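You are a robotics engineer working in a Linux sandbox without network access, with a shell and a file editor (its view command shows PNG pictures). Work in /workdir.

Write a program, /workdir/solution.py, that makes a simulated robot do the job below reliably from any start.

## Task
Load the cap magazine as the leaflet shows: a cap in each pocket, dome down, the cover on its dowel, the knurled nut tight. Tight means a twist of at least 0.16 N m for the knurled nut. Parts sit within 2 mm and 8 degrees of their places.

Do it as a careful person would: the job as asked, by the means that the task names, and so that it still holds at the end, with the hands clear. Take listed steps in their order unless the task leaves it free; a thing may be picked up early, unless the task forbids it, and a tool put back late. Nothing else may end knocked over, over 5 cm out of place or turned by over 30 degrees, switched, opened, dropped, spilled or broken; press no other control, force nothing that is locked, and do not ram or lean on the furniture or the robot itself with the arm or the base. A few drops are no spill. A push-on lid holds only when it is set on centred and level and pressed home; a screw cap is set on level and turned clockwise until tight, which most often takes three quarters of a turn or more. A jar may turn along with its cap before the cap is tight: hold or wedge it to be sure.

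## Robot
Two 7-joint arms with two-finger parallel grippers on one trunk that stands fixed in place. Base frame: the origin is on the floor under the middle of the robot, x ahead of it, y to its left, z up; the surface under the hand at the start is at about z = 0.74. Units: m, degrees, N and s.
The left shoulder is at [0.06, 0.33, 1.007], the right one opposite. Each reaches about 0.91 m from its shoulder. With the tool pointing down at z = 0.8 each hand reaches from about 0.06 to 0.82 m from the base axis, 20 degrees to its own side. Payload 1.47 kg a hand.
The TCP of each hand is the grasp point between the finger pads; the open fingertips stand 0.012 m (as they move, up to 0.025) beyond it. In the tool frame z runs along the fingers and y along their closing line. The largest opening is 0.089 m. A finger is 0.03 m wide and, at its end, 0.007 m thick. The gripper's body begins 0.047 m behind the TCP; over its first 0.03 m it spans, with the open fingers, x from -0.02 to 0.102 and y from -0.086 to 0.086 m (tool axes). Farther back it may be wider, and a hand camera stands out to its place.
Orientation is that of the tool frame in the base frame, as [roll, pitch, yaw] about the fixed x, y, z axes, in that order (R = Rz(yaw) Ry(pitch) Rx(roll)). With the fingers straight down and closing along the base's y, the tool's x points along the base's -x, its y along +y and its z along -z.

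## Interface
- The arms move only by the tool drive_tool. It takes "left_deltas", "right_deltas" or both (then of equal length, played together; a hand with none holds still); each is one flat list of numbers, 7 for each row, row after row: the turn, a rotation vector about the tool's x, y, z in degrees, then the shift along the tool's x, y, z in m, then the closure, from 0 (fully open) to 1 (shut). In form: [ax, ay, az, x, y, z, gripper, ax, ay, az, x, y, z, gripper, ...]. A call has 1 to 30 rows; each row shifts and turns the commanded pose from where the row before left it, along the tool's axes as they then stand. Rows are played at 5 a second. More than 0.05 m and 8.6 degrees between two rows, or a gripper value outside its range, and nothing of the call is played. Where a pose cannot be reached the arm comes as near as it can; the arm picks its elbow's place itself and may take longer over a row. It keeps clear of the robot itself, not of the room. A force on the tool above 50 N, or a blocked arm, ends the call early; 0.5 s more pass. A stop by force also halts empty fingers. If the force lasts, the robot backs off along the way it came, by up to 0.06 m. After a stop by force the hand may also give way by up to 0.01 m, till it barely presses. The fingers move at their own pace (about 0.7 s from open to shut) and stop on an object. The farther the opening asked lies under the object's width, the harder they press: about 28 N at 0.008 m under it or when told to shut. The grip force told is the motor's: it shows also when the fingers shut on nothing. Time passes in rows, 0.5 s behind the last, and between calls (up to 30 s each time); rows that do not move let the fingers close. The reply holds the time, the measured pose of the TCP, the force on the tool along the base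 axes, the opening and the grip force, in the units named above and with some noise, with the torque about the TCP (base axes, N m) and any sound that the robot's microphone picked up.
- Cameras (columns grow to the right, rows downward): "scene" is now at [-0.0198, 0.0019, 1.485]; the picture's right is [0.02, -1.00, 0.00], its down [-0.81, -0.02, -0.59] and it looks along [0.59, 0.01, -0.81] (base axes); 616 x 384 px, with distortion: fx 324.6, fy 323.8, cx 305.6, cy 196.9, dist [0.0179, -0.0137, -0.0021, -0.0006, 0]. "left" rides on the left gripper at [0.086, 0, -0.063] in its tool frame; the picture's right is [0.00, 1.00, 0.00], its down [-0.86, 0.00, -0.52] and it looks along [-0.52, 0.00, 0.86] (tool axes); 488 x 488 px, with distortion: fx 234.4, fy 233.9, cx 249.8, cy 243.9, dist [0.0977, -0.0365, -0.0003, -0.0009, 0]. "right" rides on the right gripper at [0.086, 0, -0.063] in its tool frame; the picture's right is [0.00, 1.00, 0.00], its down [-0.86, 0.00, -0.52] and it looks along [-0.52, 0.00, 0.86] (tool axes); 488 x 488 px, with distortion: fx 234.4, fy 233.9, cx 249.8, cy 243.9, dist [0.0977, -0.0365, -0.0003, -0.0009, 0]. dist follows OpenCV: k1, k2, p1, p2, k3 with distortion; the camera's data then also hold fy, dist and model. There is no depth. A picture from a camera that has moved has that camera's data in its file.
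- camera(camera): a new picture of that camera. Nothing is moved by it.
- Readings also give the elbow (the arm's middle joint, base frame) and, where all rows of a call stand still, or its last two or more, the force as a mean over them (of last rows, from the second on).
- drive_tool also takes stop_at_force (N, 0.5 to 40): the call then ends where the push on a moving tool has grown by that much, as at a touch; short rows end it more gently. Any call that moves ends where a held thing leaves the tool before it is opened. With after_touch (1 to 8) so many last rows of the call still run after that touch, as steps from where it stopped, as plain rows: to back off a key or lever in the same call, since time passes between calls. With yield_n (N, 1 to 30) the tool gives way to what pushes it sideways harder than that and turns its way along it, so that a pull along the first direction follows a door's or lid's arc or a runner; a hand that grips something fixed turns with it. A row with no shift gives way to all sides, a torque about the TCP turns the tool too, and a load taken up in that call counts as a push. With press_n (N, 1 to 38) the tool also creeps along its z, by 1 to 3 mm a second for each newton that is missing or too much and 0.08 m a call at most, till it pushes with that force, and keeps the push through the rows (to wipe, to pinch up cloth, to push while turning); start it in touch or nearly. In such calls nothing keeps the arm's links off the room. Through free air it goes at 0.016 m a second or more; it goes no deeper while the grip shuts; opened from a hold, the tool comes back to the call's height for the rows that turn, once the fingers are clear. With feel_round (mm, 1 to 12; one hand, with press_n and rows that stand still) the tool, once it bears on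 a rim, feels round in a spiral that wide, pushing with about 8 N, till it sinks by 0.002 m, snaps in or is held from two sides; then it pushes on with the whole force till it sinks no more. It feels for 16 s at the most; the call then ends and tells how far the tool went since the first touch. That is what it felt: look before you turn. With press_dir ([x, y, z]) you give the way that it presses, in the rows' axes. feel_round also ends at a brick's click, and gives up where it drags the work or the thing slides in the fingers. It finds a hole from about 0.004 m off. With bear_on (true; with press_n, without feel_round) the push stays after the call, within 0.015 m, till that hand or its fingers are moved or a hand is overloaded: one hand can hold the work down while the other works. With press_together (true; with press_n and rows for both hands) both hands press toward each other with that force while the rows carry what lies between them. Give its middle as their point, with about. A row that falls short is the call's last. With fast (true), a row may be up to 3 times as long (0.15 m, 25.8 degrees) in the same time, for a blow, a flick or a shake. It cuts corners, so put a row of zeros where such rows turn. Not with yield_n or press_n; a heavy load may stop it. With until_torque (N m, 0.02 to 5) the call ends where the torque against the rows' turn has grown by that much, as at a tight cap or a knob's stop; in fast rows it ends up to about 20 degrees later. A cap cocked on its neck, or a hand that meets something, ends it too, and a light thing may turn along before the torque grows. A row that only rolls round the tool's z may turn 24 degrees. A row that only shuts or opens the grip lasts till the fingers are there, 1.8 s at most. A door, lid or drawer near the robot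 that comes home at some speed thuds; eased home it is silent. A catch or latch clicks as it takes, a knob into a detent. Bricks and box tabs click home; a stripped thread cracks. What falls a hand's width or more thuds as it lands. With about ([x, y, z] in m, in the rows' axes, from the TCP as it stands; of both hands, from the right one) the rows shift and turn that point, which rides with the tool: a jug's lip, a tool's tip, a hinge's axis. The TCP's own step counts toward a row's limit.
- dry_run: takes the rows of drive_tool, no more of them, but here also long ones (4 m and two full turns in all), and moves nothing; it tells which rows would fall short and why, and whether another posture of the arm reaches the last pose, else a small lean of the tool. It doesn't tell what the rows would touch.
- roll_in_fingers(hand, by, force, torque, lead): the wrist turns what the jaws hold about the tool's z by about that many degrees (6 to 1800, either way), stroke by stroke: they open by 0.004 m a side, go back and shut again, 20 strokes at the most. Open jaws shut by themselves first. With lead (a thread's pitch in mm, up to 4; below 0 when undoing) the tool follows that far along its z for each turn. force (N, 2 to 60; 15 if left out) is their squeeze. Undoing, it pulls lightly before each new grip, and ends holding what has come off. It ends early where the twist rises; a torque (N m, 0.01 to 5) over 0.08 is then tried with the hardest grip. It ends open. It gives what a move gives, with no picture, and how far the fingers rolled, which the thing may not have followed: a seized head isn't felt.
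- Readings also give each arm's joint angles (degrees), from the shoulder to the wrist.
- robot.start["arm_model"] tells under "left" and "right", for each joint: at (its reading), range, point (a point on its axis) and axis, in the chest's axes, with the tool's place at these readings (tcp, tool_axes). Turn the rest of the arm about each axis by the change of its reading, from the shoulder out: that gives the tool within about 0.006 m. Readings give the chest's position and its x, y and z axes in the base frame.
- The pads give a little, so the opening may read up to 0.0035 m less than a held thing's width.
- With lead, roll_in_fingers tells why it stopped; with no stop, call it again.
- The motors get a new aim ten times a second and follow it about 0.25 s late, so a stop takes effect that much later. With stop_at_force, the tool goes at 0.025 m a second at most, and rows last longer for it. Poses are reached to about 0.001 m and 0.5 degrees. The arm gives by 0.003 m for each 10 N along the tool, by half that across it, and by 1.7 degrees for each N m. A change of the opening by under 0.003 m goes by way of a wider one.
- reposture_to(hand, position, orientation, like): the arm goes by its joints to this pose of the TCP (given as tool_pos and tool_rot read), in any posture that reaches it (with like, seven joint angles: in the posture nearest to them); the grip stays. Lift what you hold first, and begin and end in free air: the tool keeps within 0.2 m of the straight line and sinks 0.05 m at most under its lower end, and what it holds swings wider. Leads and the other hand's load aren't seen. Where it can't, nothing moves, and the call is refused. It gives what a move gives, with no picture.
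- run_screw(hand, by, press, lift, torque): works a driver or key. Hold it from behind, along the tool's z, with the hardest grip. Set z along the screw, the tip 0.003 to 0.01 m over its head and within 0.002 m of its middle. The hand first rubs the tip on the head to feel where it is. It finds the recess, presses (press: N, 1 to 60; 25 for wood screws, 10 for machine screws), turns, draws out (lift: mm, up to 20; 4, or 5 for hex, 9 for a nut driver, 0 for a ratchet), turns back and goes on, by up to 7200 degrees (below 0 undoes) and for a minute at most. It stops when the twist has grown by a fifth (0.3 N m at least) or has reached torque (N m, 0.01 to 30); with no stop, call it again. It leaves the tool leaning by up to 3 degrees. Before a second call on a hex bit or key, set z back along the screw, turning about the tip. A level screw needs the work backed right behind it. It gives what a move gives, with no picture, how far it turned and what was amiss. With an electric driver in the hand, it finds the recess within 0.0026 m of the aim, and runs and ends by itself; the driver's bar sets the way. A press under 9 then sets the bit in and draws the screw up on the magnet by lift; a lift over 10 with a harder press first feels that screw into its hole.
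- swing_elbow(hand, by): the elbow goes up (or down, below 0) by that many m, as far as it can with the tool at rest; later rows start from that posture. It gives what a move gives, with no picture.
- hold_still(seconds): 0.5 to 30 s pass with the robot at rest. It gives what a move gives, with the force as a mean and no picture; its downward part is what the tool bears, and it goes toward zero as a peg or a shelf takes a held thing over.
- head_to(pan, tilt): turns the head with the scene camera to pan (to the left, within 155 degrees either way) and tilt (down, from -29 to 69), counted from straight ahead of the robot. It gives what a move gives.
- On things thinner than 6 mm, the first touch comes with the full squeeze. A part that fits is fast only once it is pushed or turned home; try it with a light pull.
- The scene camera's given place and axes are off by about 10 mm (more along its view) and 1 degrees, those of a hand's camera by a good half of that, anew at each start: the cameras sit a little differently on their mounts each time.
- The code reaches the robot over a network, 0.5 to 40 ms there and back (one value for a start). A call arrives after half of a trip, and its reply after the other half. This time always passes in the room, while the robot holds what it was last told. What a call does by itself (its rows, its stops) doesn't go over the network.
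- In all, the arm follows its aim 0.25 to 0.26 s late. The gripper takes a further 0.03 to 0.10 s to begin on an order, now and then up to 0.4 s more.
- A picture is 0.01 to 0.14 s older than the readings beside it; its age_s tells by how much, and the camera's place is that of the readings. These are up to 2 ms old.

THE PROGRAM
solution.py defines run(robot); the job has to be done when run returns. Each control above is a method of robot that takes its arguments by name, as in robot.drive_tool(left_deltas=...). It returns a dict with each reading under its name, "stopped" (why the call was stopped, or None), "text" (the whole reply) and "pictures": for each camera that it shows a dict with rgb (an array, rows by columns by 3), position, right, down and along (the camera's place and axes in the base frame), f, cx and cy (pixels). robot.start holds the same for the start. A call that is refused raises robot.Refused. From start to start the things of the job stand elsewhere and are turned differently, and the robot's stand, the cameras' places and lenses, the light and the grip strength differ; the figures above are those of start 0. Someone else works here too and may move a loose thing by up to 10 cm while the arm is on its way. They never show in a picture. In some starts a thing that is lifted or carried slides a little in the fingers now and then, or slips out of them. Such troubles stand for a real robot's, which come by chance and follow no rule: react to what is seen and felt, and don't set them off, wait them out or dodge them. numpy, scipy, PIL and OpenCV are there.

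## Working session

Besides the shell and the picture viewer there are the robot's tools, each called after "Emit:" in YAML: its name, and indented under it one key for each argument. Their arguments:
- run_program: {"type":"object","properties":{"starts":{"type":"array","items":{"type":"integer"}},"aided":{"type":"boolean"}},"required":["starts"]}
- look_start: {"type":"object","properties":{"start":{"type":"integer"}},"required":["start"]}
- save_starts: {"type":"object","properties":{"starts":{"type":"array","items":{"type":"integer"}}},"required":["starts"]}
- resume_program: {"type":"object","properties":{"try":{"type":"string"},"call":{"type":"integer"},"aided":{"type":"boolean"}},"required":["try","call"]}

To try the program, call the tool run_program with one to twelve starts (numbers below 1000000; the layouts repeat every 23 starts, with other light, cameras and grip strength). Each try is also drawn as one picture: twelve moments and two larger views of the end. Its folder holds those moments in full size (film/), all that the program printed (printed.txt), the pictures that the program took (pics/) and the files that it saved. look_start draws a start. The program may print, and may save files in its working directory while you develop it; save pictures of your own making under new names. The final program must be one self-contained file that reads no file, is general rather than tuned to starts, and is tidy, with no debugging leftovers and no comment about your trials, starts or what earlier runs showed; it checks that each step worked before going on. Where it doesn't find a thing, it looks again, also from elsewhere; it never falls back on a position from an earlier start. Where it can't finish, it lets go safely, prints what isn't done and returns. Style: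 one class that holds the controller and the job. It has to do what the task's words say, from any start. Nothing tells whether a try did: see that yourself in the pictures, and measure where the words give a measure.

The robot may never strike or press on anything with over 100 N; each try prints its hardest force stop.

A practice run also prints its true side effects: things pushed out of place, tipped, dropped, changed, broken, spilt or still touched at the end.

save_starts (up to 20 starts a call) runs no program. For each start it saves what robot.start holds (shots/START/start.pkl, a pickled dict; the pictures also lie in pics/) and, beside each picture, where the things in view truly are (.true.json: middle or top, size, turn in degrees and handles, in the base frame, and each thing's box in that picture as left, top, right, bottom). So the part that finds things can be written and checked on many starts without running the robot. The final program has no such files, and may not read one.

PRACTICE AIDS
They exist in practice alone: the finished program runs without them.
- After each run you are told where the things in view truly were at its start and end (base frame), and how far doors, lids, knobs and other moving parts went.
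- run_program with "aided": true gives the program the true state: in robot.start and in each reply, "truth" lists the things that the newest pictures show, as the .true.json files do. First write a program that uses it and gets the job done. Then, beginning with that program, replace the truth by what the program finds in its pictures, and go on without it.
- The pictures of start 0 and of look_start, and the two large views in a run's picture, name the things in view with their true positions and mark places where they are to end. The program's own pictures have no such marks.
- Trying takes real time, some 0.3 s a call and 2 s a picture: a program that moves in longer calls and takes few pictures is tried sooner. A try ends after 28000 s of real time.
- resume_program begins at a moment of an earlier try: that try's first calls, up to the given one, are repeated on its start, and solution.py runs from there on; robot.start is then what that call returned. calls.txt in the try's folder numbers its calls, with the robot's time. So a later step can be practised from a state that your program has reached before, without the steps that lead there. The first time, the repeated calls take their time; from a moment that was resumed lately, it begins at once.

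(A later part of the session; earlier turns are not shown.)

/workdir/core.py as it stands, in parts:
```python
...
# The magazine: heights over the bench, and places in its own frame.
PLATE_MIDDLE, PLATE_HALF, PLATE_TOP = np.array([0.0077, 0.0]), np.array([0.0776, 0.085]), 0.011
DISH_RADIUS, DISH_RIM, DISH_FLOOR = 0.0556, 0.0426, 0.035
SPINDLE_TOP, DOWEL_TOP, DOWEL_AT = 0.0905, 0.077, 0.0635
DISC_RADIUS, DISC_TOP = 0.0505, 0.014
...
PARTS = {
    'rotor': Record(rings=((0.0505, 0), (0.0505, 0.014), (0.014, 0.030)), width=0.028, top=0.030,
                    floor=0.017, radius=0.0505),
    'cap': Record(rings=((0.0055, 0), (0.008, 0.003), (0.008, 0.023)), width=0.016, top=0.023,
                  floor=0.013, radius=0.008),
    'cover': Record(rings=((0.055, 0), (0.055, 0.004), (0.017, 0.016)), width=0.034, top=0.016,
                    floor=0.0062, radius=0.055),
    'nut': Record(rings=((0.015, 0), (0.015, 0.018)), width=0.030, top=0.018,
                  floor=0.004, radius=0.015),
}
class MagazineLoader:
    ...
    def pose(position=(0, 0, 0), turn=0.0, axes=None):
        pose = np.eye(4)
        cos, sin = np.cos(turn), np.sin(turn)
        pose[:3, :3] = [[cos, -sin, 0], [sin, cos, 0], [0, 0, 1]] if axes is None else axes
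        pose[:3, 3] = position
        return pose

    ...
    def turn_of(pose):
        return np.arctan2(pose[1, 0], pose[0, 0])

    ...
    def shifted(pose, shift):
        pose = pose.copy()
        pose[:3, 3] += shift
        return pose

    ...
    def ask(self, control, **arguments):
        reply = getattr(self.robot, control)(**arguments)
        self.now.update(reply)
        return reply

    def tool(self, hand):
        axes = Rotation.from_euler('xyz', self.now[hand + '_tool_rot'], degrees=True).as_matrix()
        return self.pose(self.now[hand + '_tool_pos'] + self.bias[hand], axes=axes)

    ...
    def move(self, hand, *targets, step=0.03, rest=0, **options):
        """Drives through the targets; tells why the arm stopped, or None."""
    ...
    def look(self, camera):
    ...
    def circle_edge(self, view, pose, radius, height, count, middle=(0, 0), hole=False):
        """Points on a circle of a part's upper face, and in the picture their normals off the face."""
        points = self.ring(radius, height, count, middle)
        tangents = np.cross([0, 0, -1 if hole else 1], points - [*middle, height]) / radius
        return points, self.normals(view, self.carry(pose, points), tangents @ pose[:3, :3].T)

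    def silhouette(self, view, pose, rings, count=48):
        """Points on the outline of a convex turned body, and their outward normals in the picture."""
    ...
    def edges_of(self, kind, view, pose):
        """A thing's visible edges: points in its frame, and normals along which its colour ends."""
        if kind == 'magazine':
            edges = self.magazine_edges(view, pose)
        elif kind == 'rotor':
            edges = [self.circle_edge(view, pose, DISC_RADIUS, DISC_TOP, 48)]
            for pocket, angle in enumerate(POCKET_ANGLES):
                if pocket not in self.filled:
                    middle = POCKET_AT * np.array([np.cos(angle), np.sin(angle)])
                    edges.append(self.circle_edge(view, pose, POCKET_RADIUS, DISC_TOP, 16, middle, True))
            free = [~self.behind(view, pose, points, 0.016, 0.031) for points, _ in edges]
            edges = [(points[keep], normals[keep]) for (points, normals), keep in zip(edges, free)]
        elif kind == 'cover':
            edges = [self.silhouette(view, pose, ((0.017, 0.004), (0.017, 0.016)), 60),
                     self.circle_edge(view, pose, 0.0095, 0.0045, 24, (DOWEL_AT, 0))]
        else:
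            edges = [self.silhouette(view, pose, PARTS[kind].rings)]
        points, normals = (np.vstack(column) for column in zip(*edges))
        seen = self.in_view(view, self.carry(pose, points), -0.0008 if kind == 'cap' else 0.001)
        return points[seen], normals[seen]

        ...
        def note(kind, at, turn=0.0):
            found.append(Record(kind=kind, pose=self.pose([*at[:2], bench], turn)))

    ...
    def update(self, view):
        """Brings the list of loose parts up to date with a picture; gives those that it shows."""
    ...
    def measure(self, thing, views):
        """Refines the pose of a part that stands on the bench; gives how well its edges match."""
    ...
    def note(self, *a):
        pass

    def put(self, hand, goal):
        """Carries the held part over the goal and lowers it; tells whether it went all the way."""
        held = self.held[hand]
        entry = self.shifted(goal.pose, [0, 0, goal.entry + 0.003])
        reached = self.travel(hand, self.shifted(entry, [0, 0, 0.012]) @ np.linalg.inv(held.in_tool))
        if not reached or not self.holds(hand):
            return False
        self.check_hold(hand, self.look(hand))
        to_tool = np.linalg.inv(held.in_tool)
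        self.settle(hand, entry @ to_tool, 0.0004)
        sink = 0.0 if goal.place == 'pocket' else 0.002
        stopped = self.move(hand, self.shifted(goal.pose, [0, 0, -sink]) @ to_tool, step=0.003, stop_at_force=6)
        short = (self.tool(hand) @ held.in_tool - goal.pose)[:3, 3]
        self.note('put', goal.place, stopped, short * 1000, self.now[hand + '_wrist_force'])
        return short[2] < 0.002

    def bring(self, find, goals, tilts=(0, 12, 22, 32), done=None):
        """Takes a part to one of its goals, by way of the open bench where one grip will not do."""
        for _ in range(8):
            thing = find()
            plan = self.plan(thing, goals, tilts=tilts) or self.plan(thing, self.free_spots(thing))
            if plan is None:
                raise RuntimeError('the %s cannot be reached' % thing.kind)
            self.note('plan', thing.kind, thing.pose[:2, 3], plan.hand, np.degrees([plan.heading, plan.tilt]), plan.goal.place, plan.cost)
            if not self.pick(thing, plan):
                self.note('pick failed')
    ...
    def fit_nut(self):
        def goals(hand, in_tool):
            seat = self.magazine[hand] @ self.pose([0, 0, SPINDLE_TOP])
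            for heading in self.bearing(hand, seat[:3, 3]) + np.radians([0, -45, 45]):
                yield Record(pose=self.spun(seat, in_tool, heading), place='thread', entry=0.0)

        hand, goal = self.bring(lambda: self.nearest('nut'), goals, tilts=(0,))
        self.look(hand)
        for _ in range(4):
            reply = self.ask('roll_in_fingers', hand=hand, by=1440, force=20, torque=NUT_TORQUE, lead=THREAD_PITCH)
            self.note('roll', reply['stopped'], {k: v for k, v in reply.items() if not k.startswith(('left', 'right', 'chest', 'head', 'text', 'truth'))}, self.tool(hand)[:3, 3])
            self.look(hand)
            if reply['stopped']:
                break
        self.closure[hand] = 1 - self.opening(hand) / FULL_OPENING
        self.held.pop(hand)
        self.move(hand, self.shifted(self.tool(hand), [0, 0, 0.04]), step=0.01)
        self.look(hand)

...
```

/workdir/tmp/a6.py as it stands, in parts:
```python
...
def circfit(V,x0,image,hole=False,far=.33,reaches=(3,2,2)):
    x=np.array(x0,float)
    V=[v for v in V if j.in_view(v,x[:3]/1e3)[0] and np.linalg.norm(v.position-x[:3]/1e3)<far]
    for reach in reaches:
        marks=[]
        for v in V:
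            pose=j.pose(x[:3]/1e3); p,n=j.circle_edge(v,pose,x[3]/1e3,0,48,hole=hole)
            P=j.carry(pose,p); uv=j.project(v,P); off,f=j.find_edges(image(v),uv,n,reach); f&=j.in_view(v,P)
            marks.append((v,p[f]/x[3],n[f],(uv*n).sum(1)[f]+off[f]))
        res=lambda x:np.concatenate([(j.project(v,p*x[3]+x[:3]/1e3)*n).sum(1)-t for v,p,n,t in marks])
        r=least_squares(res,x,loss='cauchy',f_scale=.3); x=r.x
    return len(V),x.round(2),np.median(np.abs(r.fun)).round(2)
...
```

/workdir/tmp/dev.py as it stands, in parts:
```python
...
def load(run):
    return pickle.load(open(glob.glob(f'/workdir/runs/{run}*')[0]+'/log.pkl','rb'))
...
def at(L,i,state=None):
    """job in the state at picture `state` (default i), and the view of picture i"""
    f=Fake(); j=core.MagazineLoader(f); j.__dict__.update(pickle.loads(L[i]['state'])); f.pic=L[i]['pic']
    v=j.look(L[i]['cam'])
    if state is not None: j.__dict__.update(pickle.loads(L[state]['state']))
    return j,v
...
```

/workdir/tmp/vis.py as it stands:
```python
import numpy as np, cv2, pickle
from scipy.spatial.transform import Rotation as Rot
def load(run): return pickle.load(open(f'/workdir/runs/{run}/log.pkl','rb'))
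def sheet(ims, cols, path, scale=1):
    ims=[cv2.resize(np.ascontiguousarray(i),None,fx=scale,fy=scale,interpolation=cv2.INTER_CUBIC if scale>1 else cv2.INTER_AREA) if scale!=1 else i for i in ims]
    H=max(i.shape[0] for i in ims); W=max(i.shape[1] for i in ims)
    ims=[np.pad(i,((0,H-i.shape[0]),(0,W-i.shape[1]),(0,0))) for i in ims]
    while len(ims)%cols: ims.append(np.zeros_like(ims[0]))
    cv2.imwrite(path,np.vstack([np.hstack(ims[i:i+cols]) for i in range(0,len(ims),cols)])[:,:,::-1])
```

View /workdir/tmp/o.png

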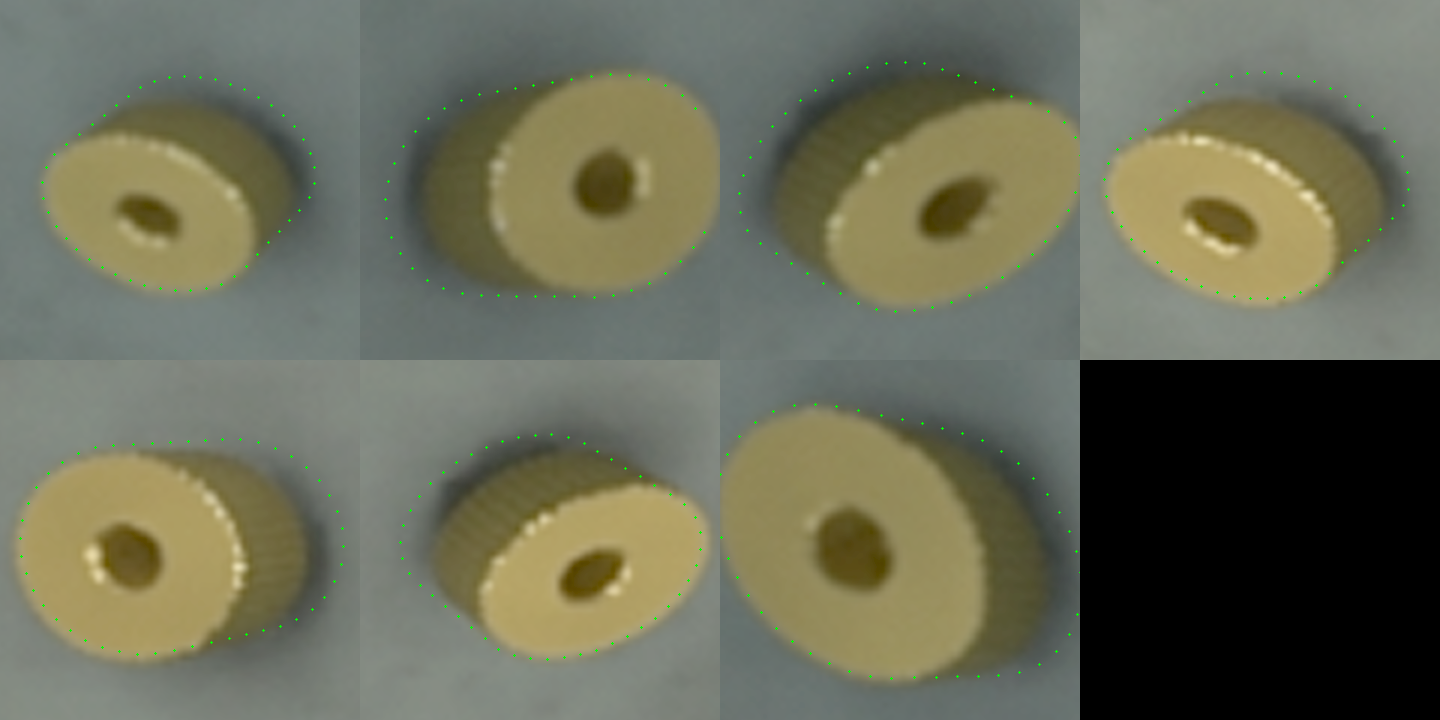

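```bash
cd /workdir/tmp; sed -i 's/^    for reach in reaches:$/    if not V: return None\n    for reach in reaches:/' a6.py; python a6.py
```

```text
right 739.4213224379799
 nut red (9, array([755.76,  15.69, 758.38,  14.76]), np.float64(0.26)) (9, array([755.82,  15.67, 758.22,   4.36]), np.float64(0.33))
 nut warm (9, array([755.79,  15.66, 758.25,  14.83]), np.float64(0.24)) (9, array([755.67,  15.69, 758.38,   4.45]), np.float64(0.36))
 rotor None
 cap (422, -237.6) (7, array([ 421.74, -237.72,  763.52,    8.03]), np.float64(0.25)) (7, array([ 421.97, -237.64,  763.54,    6.09]), np.float64(0.35))
 cap (582, 125) (5, array([581.74, 124.54, 762.59,   8.09]), np.float64(0.17)) (5, array([581.63, 124.26, 762.76,   5.9 ]), np.float64(0.23))
 cap (438, -23) (3, array([437.5 , -23.86, 762.72,   8.19]), np.float64(0.13)) (3, array([437.27, -23.85, 762.52,   6.01]), np.float64(0.15))
 cap (724, -133) None None
left 740.0507685477628
 nut red (5, array([755.53,  16.35, 758.78,  14.83]), np.float64(0.2)) (5, array([755.5 ,  16.21, 758.57,   4.31]), np.float64(0.25))
 nut warm (5, array([755.57,  16.36, 758.59,  14.9 ]), np.float64(0.18)) (5, array([755.64,  16.15, 758.37,   4.17]), np.float64(0.26))
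 rotor (4, array([368.56, 114.  , 754.7 ,  50.46]), np.float64(0.16))
 cap (422, -237.6) None None
 cap (582, 125) (6, array([581.42, 125.22, 763.36,   8.15]), np.float64(0.24)) (6, array([581.29, 124.86, 763.57,   5.97]), np.float64(0.29))
 cap (438, -23) (5, array([437.59, -22.72, 764.02,   8.21]), np.float64(0.2)) (5, array([436.96, -22.85, 763.36,   6.13]), np.float64(0.15))
 cap (724, -133) None None
(5, array([514.69, 389.22, 756.9 ,  16.91]), np.float64(0.23)) (5, array([514.63, 389.14, 756.98,  16.84]), np.float64(0.25)) (5, array([514.58, 389.05, 757.09,   4.66]), np.float64(0.26))
```

View /workdir/tmp/o.png

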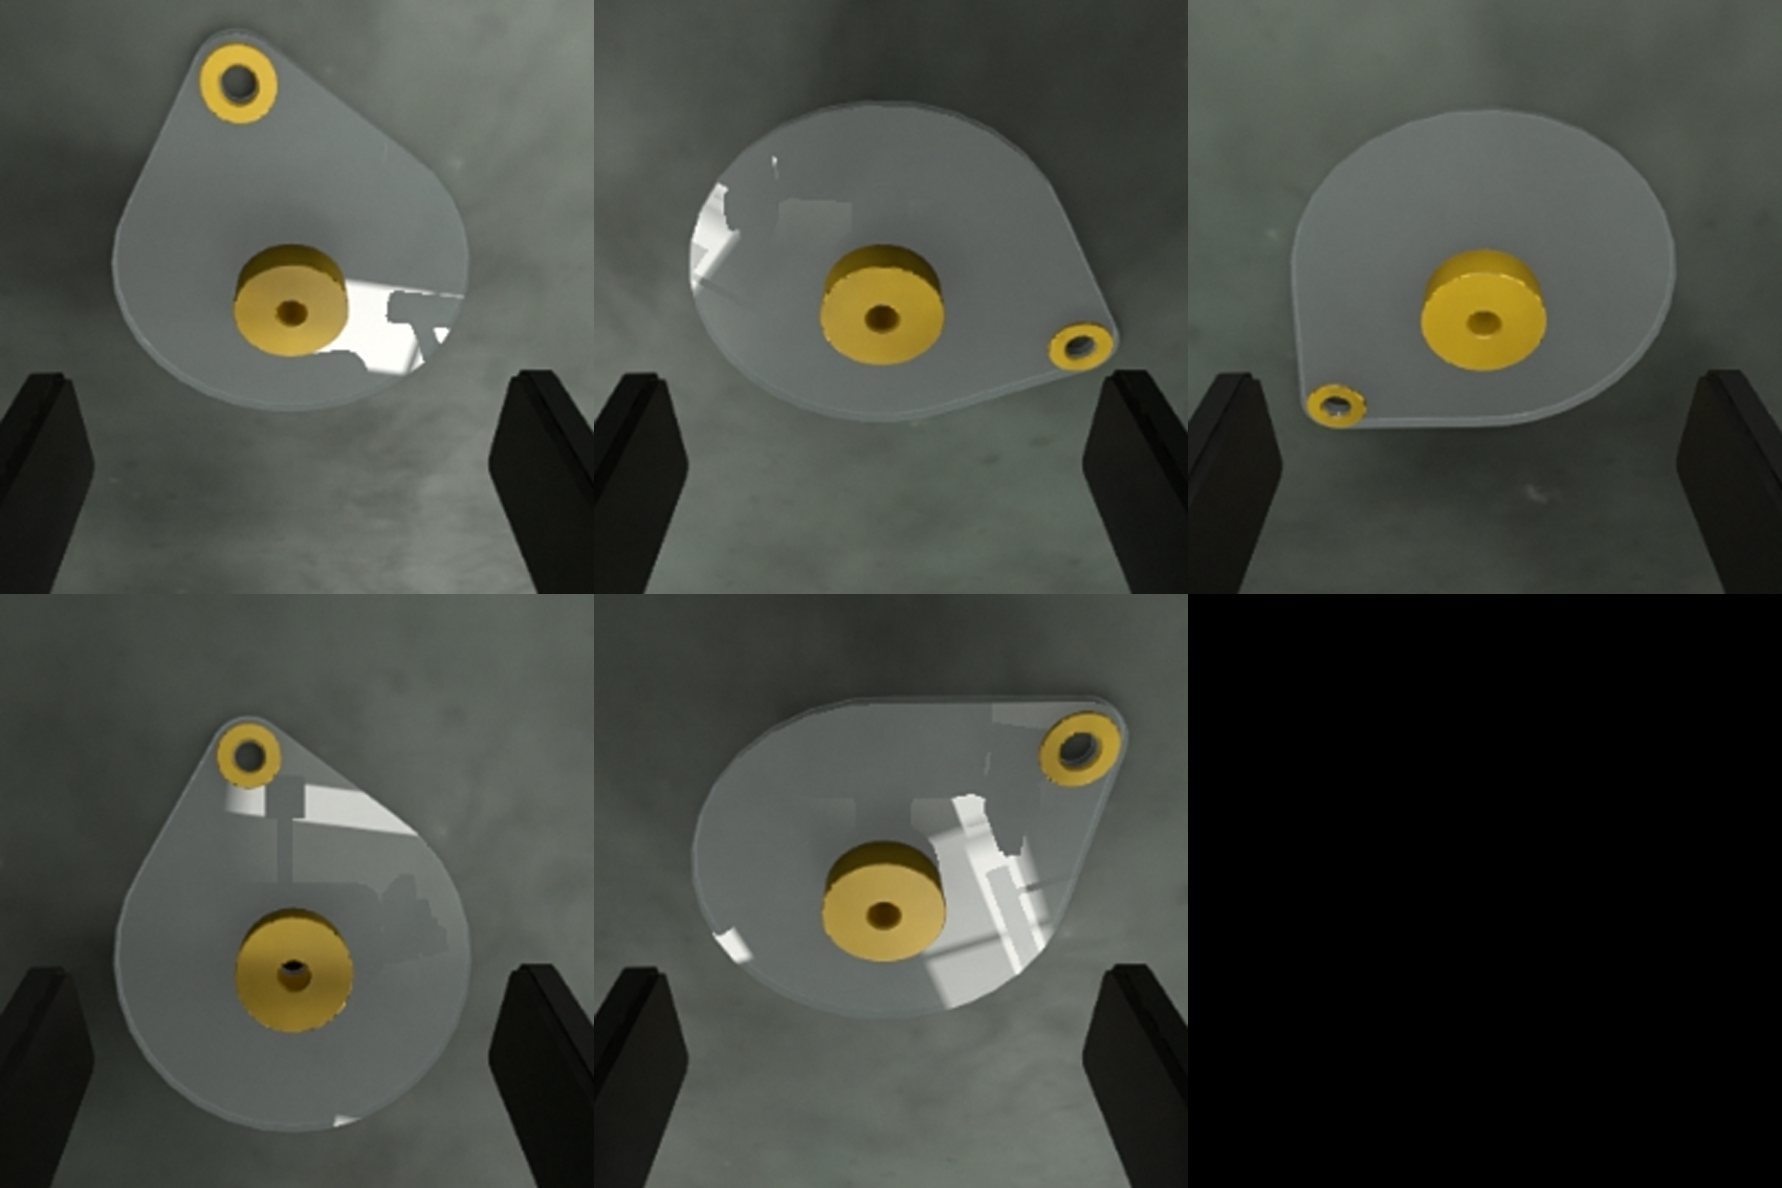

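```bash
cd /workdir && python - <<'E'
s=open('core.py').read()
def rep(a,b,n=1):
    global s
    assert s.count(a)==n,(a,s.count(a))
    s=s.replace(a,b)
rep("np.array([0.0776, 0.085]), 0.011","np.array([0.0776, 0.085]), 0.0103")
rep("0.0556, 0.0426, 0.035","0.0556, 0.0419, 0.0336")
rep("0.0905, 0.077, 0.0635","0.090, 0.076, 0.0635")
rep("((0.0055, 0), (0.008, 0.003), (0.008, 0.023))","((0.005, 0), (0.008, 0.006), (0.008, 0.023))")
rep("""rings=((0.015, 0), (0.015, 0.018)), width=0.030, top=0.018,
                  floor=0.004""","""rings=((0.008, 0), (0.015, 0.006), (0.015, 0.018)), width=0.030, top=0.018,
                  floor=0.005""")
rep("""            edges = [self.silhouette(view, pose, ((0.017, 0.004), (0.017, 0.016)), 60),
                     self.circle_edge(view, pose, 0.0095, 0.0045, 24, (DOWEL_AT, 0))]
        else:
            edges = [self.silhouette(view, pose, PARTS[kind].rings)]
""","""            edges = [self.circle_edge(view, pose, 0.017, 0.016, 48),
                     self.circle_edge(view, pose, 0.0046, 0.016, 16, hole=True),
                     self.circle_edge(view, pose, 0.0095, 0.0045, 24, (DOWEL_AT, 0))]
        else:
            radius, top = PARTS[kind].rings[-1]
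            edges = [self.circle_edge(view, pose, radius, top, 32),
                     self.circle_edge(view, pose, {'cap': 0.0061, 'nut': 0.0044}[kind], top, 24, hole=True)]
""")
open('core.py','w').write(s)
E
cd tmp; cat > a7.py <<'E'
from dev import *
L=load('010')
for i in range(15):
    j,v=at(L,i)
    for h in j.magazine: j.magazine[h]=j.shifted(j.magazine[h],[0,0,.0007])
    kind,t0=('cover',(.517,.391)) if i<5 else ('cap',(.422,-.237)) if i<12 else ('nut',(.756,.016))
    j.things=[]; j.update(v)
    th=min([t for t in j.things if t.kind==kind],key=lambda t:np.linalg.norm(t.pose[:2,3]-t0)); r=th.pose[:2,3]*1e3
    m=j.measure(th,[v]); print(i,kind,r.round(1),(th.pose[:3,3]*1e3).round(1),np.degrees(j.turn_of(th.pose)).round(1),round(m,2))
L=load('008')
truth={27:(.582,.125),31:(.724,-.133),35:(.660,-.267)}
for i in (27,28,31,32,35,36):
    j,v=at(L,i)
    for h in j.magazine: j.magazine[h]=j.shifted(j.magazine[h],[0,0,.0007])
    t0=truth[i if i in truth else i-1]; j.things=[]; j.update(v)
    th=min([t for t in j.things if t.kind=='cap'],key=lambda t:np.linalg.norm(t.pose[:2,3]-t0))
    m=j.measure(th,[v]); print(i,t0,(th.pose[:3,3]*1000).round(1),m)
E
python a7.py
```

```text
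0 cover [513.8 389.1] [515.1 389.1 740.9] 19.2 0.8
1 cover [515.6 388.3] [515.  389.2 740.8] 18.6 0.81
2 cover [514.8 390.3] [514.5 389.3 740.9] 19.4 0.76
3 cover [513.1 388.8] [515.  389.2 741.1] 19.2 0.81
4 cover [514.2 388.4] [515.  389.7 741.2] 18.6 0.9
5 cap [ 419.1 -238.2] [ 421.9 -237.6  740.1] -1.7 1.0
6 cap [ 424.4 -239.6] [ 422.2 -237.7  740.1] 1.3 0.95
7 cap [ 422.5 -234.6] [ 421.7 -237.8  740.1] 2.0 0.98
8 cap [ 419.3 -238.5] [ 421.6 -237.8  740.1] 0.9 0.93
9 cap [ 417.4 -238.7] [ 420.3 -238.   740.1] -1.3 0.66
10 cap [ 417.3 -238.6] [ 420.6 -237.7  740.1] 0.9 0.61
11 cap [ 418.4 -238.7] [ 421.4 -237.8  740.2] -3.6 1.0
12 nut [753.4  14.6] [755.6  15.4 740.1] 2.1 0.93
13 nut [756.6  13.4] [755.9  15.4 740.1] 1.8 0.82
14 nut [754.9  17.3] [755.8  15.6 740.1] -1.6 0.93
27 (0.582, 0.125) [581.4 124.6 740.8] 0.6785714285714286
28 (0.582, 0.125) [581.4 124.6 740.8] 0.8571428571428571
31 (0.724, -0.133) [ 724.  -133.3  740.1] 0.7678571428571429
32 (0.724, -0.133) [ 723.6 -133.5  740.1] 1.0
35 (0.66, -0.267) [ 660.5 -267.3  740.1] 0.7857142857142857
36 (0.66, -0.267) [ 659.7 -267.4  740.2] 1.0
```

```bash
cd /workdir && python - <<'E'
s=open('core.py').read()
def rep(a,b,n=1):
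    global s
    assert s.count(a)==n,(a,s.count(a))
    s=s.replace(a,b)
rep("""        sink = 0.0 if goal.place == 'pocket' else 0.002
        stopped = self.move(hand, self.shifted(goal.pose, [0, 0, -sink]) @ to_tool, step=0.003, stop_at_force=6)
        short = (self.tool(hand) @ held.in_tool - goal.pose)[:3, 3]
        self.note('put', goal.place, stopped, short * 1000, self.now[hand + '_wrist_force'])
        return short[2] < 0.002
""","""        sink = 0.0 if goal.place == 'pocket' else 0.002
        for attempt in range(3):
            here = self.tool(hand)
            depth = (here @ held.in_tool - goal.pose)[2, 3]
            stopped = self.move(hand, self.shifted(here, [0, 0, -depth - sink]), step=0.003, stop_at_force=8)
            short = (self.tool(hand) @ held.in_tool - goal.pose)[:3, 3]
            self.note('put', goal.place, stopped and stopped[:17], short * 1000, self.now[hand + '_wrist_force'])
            if short[2] < 0.002:
                return True
            self.look(hand)
            reply = self.ask('drive_tool', **{hand + '_deltas': ([0.0] * 6 + [self.closure[hand]]) * 2},
                             press_n=8, feel_round=3, press_dir=(-here[2, :3]).tolist())
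            self.note('feel', reply['text'][:400], (self.tool(hand) @ held.in_tool - goal.pose)[:3, 3] * 1000)
        return False
""")
rep("""            self.note('roll', reply['stopped'], {k: v for k, v in reply.items() if not k.startswith(('left', 'right', 'chest', 'head', 'text', 'truth'))}, self.tool(hand)[:3, 3])""",
"""            self.note('roll', reply['text'], self.tool(hand)[:3, 3] * 1000)""")
open('core.py','w').write(s)
E
cat core.py tail.py > solution.py
```

```text
(no output)
```

Emit:
run_program:
  starts: [0]
  aided: true

```text
start 0: the program ran to its end; ended at 598 s after 381 calls; force stops 0; side effects: none; picture: runs/011_start0/film.png
truly, at the start (base frame, m): blue rotor middle [0.369, 0.114, 0.755], turned -70.0 degrees; clear cover middle [0.525, 0.392, 0.748], turned -71.0 degrees; domed copper cap middle [0.346, -0.231, 0.751], turned 30.0 degrees; domed copper cap middle [0.613, -0.398, 0.751], turned 72.0 degrees; domed copper cap middle [0.422, -0.237, 0.751], turned -102.0 degrees; domed copper cap middle [0.724, -0.133, 0.751], turned 107.0 degrees; domed copper cap middle [0.582, 0.125, 0.751], turned 38.0 degrees; domed copper cap middle [0.438, -0.023, 0.751], turned 162.0 degrees; domed copper cap middle [0.66, -0.267, 0.751], turned -2.0 degrees; domed copper cap middle [0.393, -0.134, 0.751], turned -1.0 degrees; knurled nut middle [0.756, 0.016, 0.749], turned -54.0 degrees
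truly, at the end (base frame, m): blue rotor middle [0.575, 0.0, 0.789], turned -90.0 degrees; clear cover middle [0.585, 0.0, 0.812], turned -91.0 degrees; domed copper cap middle [0.539, -0.015, 0.786], turned 117.0 degrees; domed copper cap middle [0.539, 0.015, 0.785], turned 131.0 degrees; domed copper cap middle [0.56, -0.036, 0.785], turned -128.0 degrees; domed copper cap middle [0.59, -0.036, 0.785], turned 125.0 degrees; domed copper cap middle [0.59, 0.036, 0.786], turned 78.0 degrees; domed copper cap middle [0.611, 0.015, 0.786], turned -132.0 degrees; domed copper cap middle [0.611, -0.015, 0.786], turned 55.0 degrees; domed copper cap middle [0.56, 0.036, 0.786], turned -1.0 degrees; knurled nut middle [0.575, 0.0, 0.829], turned -58.0 degrees
real 833 pics 76
```

```bash
cd /workdir; grep -v measure runs/011*/notes.txt | cut -c1-900; cat runs/011*/printed.txt
```

```text
20 9 35.9 calib right [574.767  -0.23  740.008] 0.17 [-0.314  6.375 -2.382  6.55  -2.532 -5.945]
43 20 75.1 calib left [574.208   0.438 740.787] 0.02 [-0.991 -0.827 -5.828  1.926  1.549  6.796]
49 23 84.1 tray (array([ 0.56 , -0.233]), array([0.089, 0.048])) leaflet (array([0.821, 0.02 ]), np.float64(-1.0), np.float64(0.215))
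49 23 84.1 things [('cap', 0.585, 0.124), ('cap', 0.725, -0.134), ('cap', 0.661, -0.269), ('cap', 0.439, -0.025), ('cap', 0.39, -0.135), ('nut', 0.758, 0.013), ('cap', 0.617, -0.399), ('cap', 0.42, -0.239), ('cap', 0.347, -0.23), ('rotor', 0.369, 0.115), ('cover', 0.517, 0.391)]
49 23 84.1 plan rotor [0.369 0.115] left [-30.   0.] spindle 1.5841074404127813
65 26 102.4 hold rotor [-0.338  0.144 -0.103 -2.834 -5.764] 0.8870967741935484
71 26 110.3 put spindle stopped in row 18 [ 0.877 -0.993 15.058] [-0.2, 0.9, -2.6]
73 27 116.4 feel clock: 116.4
left_tool_pos: [0.5756, -0.0003, 0.8238]
left_tool_rot: [-180.0, -1.3, -49.2]
left_wrist_force: [-0.1, -0.1, 0.2]
left_mean force: [-1.25, 1.85, 5.73]
left_torque: [0.03, -0.01, 0.03]
left_gripper_width: 0.0271
left_finger_force: 28.0
left_joint angles: [10.3, 38.8, 28.0, 91.5, -20.9, 53.7, -4.1]
left_elbow: [0.269, 0.2663, 1.2076]
right_tool_pos: [0.3798, -0.4693, 1.0303]
right_tool_ [ 0.527 -0.34   8.91 ]
74 27 117.5 put spindle stopped in row 3  [ 0.528 -0.441  8.51 ] [-0.7, 0.9, -0.8]
76 28 125.9 feel clock: 125.9
left_tool_pos: [0.5754, -0.0002, 0.815]
left_tool_rot: [-179.9, -1.5, -47.7]
left_wrist_force: [0.9, -0.5, -0.7]
left_mean force: [-0.73, 0.55, 5.89]
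left_torque: [0.01, -0.02, 0.05]
left_gripper_width: 0.0271
left_finger_force: 28.1
left_joint angles: [10.9, 39.2, 26.9, 92.3, -20.9, 52.1, -2.5]
left_elbow: [0.2722, 0.265, 1.2063]
right_tool_pos: [0.3798, -0.4693, 1.0303]
right_tool_r [ 0.647 -0.466 -0.331]
77 28 126.7 put spindle None [ 0.647 -0.566 -0.331] [-1.7, 0.9, 2.7]
80 29 130.1 plan cap [0.585 0.124] left [-75.   0.] pocket 4.069226184203135
96 32 146.3 hold cap [-1.424  0.163  0.771  4.758 -0.008] 0.5357142857142857
102 32 151.4 put pocket None [-0.521  0.146  1.644] [2.8, -2.2, -0.4]
105 33 154.0 plan cap [ 0.725 -0.134] right [15. 12.] pocket 4.999077446037671
126 36 180.8 hold cap [-1.067  0.415  0.406  0.072 -0.008] 0.9821428571428571
132 36 186.5 put pocket None [ 0.044 -0.084 -0.413] [-0.2, 0.3, 0.3]
135 37 189.4 plan cap [ 0.661 -0.269] right [0. 0.] pocket 4.010905404577114
149 40 206.0 hold cap [-0.951  0.346  0.494 -5.854 -0.025] 0.9107142857142857
155 40 211.5 put pocket None [-0.606  0.236 -0.248] [0.7, -1.4, -0.2]
158 41 214.2 plan cap [ 0.447 -0.031] right [45.  0.] pocket 4.363543848970128
179 44 235.3 hold cap [-0.947  0.213  0.507 -4.291 -0.014] 0.875
185 44 240.7 put pocket None [-0.162 -0.112  1.226] [1.6, 1.2, 0.6]
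188 45 243.3 plan cap [ 0.391 -0.137] right [30.  0.] pocket 3.9131297935573985
203 48 260.5 hold cap [-0.794  0.403 -0.258 -1.828  0.   ] 1.0
209 48 265.9 put pocket None [0.649 0.215 0.3  ] [2.2, -0.9, -0.3]
212 49 268.5 plan cap [ 0.611 -0.401] right [0. 0.] pocket 3.916682956135062
230 52 290.0 hold cap [-1.154  0.424  0.847  1.624 -0.029] 0.9464285714285714
236 52 295.3 put pocket None [-0.104 -0.408 -0.298] [0.9, 0.3, -0.7]
239 53 297.9 plan cap [ 0.422 -0.241] right [15.  0.] pocket 3.975891457402121
256 56 316.5 hold cap [ -0.388   0.146   0.285 -11.161  -0.015] 0.7142857142857143
259 56 319.7 put pocket None [0.038 0.601 0.75 ] [-0.6, -0.8, -0.3]
262 57 322.4 plan cap [ 0.343 -0.232] right [15.  0.] pocket 4.112868979694
280 60 342.4 hold cap [-0.487  0.325 -0.185 -6.646 -0.006] 0.8214285714285714
286 60 347.7 put pocket None [ 0.153 -0.01   0.348] [0.2, -0.2, 0.2]
289 61 350.5 plan cover [0.514 0.392] left [0. 0.] spindle 2.231753538830616
310 64 377.1 hold cover [-0.078  0.273 -0.211  9.183  0.436] 0.881578947368421
316 64 383.7 put spindle None [0.505 0.057 0.871] [-1.5, -0.3, 4.3]
319 65 386.7 plan nut [0.755 0.019] left [-30.  22.] bench 2.6247443652709856
336 68 405.5 hold nut [-1.084 -0.004  0.693 15.442 -0.011] 1.0
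342 68 410.4 put bench None [-0.043  0.785 -0.174] [-0.9, 0.9, 3.1]
344 68 413.0 plan nut [0.535 0.151] left [-15.   0.] thread 1.4241459432045078
364 71 431.4 hold nut [-0.78   0.344  0.724 -3.721  0.015] 0.86
370 71 436.3 put thread None [-0.137  0.947 -1.83 ] [1.4, 0.0, -1.9]
372 72 499.3 reply roll_in_fingers None {'fingers rolled': 1080.0, 'strokes': 7}
372 72 499.3 roll clock: 499.3
left_tool_pos: [0.5758, -0.0008, 0.8546]
left_tool_rot: [179.2, 0.2, 146.9]
left_wrist_force: [0.4, 0.6, -0.9]
left_mean force: [0.07, -0.01, -0.26]
left_torque: [-0.02, 0.01, -0.01]
left_gripper_width: 0.0458
left_finger_force: 0.0
left_joint angles: [0.1, 42.3, 44.1, 87.8, -32.6, 63.0, -161.4]
left_elbow: [0.2852, 0.2958, 1.1985]
right_tool_pos: [0.3799, -0.47, 1.0299]
right_tool_rot: [-180.0, -0.2, -23.7]
right_wrist_force: [-0.4, -0.5, 0.7]
right_mean force: [0.0, 0.07, -0.17]
right_torque: [-0.02, 0.01, 0.0]
right_gripper_width: 0.0205
right_finger_force: 0.2
right_joint angles: [-23.8, -25.4, 0.2, 131.0, 0.1, 74.2, 0.0]
right_elbow: [-0.0133, -0.2993, 1.2956]
chest position: [-0.0, 0.0, 1.007]
chest axes: [[1.0, 0.0, 0.0], [0.0, 1.0, 0.0], [0.0, 0.0, 1.0]]
head pan, tilt: [0.0, 52.0]
fingers rolled: 1080.0
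strokes: 7 [574.968  -0.85  855.454]
374 73 558.8 reply roll_in_fingers None {'fingers rolled': 900.0, 'strokes': 6}
374 73 558.8 roll clock: 558.8
left_tool_pos: [0.5751, 0.0001, 0.8522]
left_tool_rot: [179.8, 0.6, 146.2]
left_wrist_force: [-0.5, -0.3, -0.3]
left_mean force: [-0.05, 0.2, -0.19]
left_torque: [0.0, -0.01, 0.0]
left_gripper_width: 0.0444
left_finger_force: 0.1
left_joint angles: [0.7, 41.3, 42.3, 88.9, -30.7, 61.3, -163.1]
left_elbow: [0.2828, 0.292, 1.2]
right_tool_pos: [0.38, -0.4699, 1.0299]
right_tool_rot: [-180.0, -0.2, -23.7]
right_wrist_force: [0.5, 0.0, 0.4]
right_mean force: [0.11, -0.01, 0.08]
right_torque: [0.0, 0.02, 0.0]
right_gripper_width: 0.0205
right_finger_force: 0.1
right_joint angles: [-23.8, -25.4, 0.1, 131.0, 0.1, 74.2, 0.0]
right_elbow: [-0.0133, -0.2993, 1.2956]
chest position: [-0.0, 0.0, 1.007]
chest axes: [[1.0, 0.0, 0.0], [0.0, 1.0, 0.0], [0.0, 0.0, 1.0]]
head pan, tilt: [0.0, 52.0]
fingers rolled: 900.0
strokes: 6 [574.094   1.    853.007]
376 74 590.8 reply roll_in_fingers the twist at the wrist rose to the torque asked for {'fingers rolled': 183.0, 'strokes': 4}
376 74 590.8 roll clock: 590.8
left_tool_pos: [0.575, 0.0001, 0.8518]
left_tool_rot: [-179.7, -0.2, -46.1]
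left_wrist_force: [0.3, 0.4, 0.8]
left_mean force: [0.12, -0.16, -0.24]
left_torque: [0.01, 0.0, 0.0]
left_gripper_width: 0.0447
left_finger_force: 0.0
left_joint angles: [23.2, 34.2, 12.0, 89.7, -8.3, 56.8, -8.4]
left_elbow: [0.2484, 0.2373, 1.22]
right_tool_pos: [0.3799, -0.47, 1.0299]
right_tool_rot: [-180.0, -0.2, -23.7]
right_wrist_force: [0.8, -0.2, -0.4]
right_mean force: [-0.08, -0.07, 0.11]
right_torque: [0.01, 0.0, -0.01]
right_gripper_width: 0.0205
right_finger_force: 0.0
right_joint angles: [-23.8, -25.4, 0.1, 131.0, 0.1, 74.2, 0.0]
right_elbow: [-0.0133, -0.2993, 1.2956]
chest position: [-0.0, 0.0, 1.007]
chest axes: [[1.0, 0.0, 0.0], [0.0, 1.0, 0.0], [0.0, 0.0, 1.0]]
head pan, tilt: [0.0, 52.0]
fingers rolled: 183.0
strokes: 4
stopped: the twist at the wrist rose to the torque asked for [574.017   0.621 852.805]
real 833 pics 76
```

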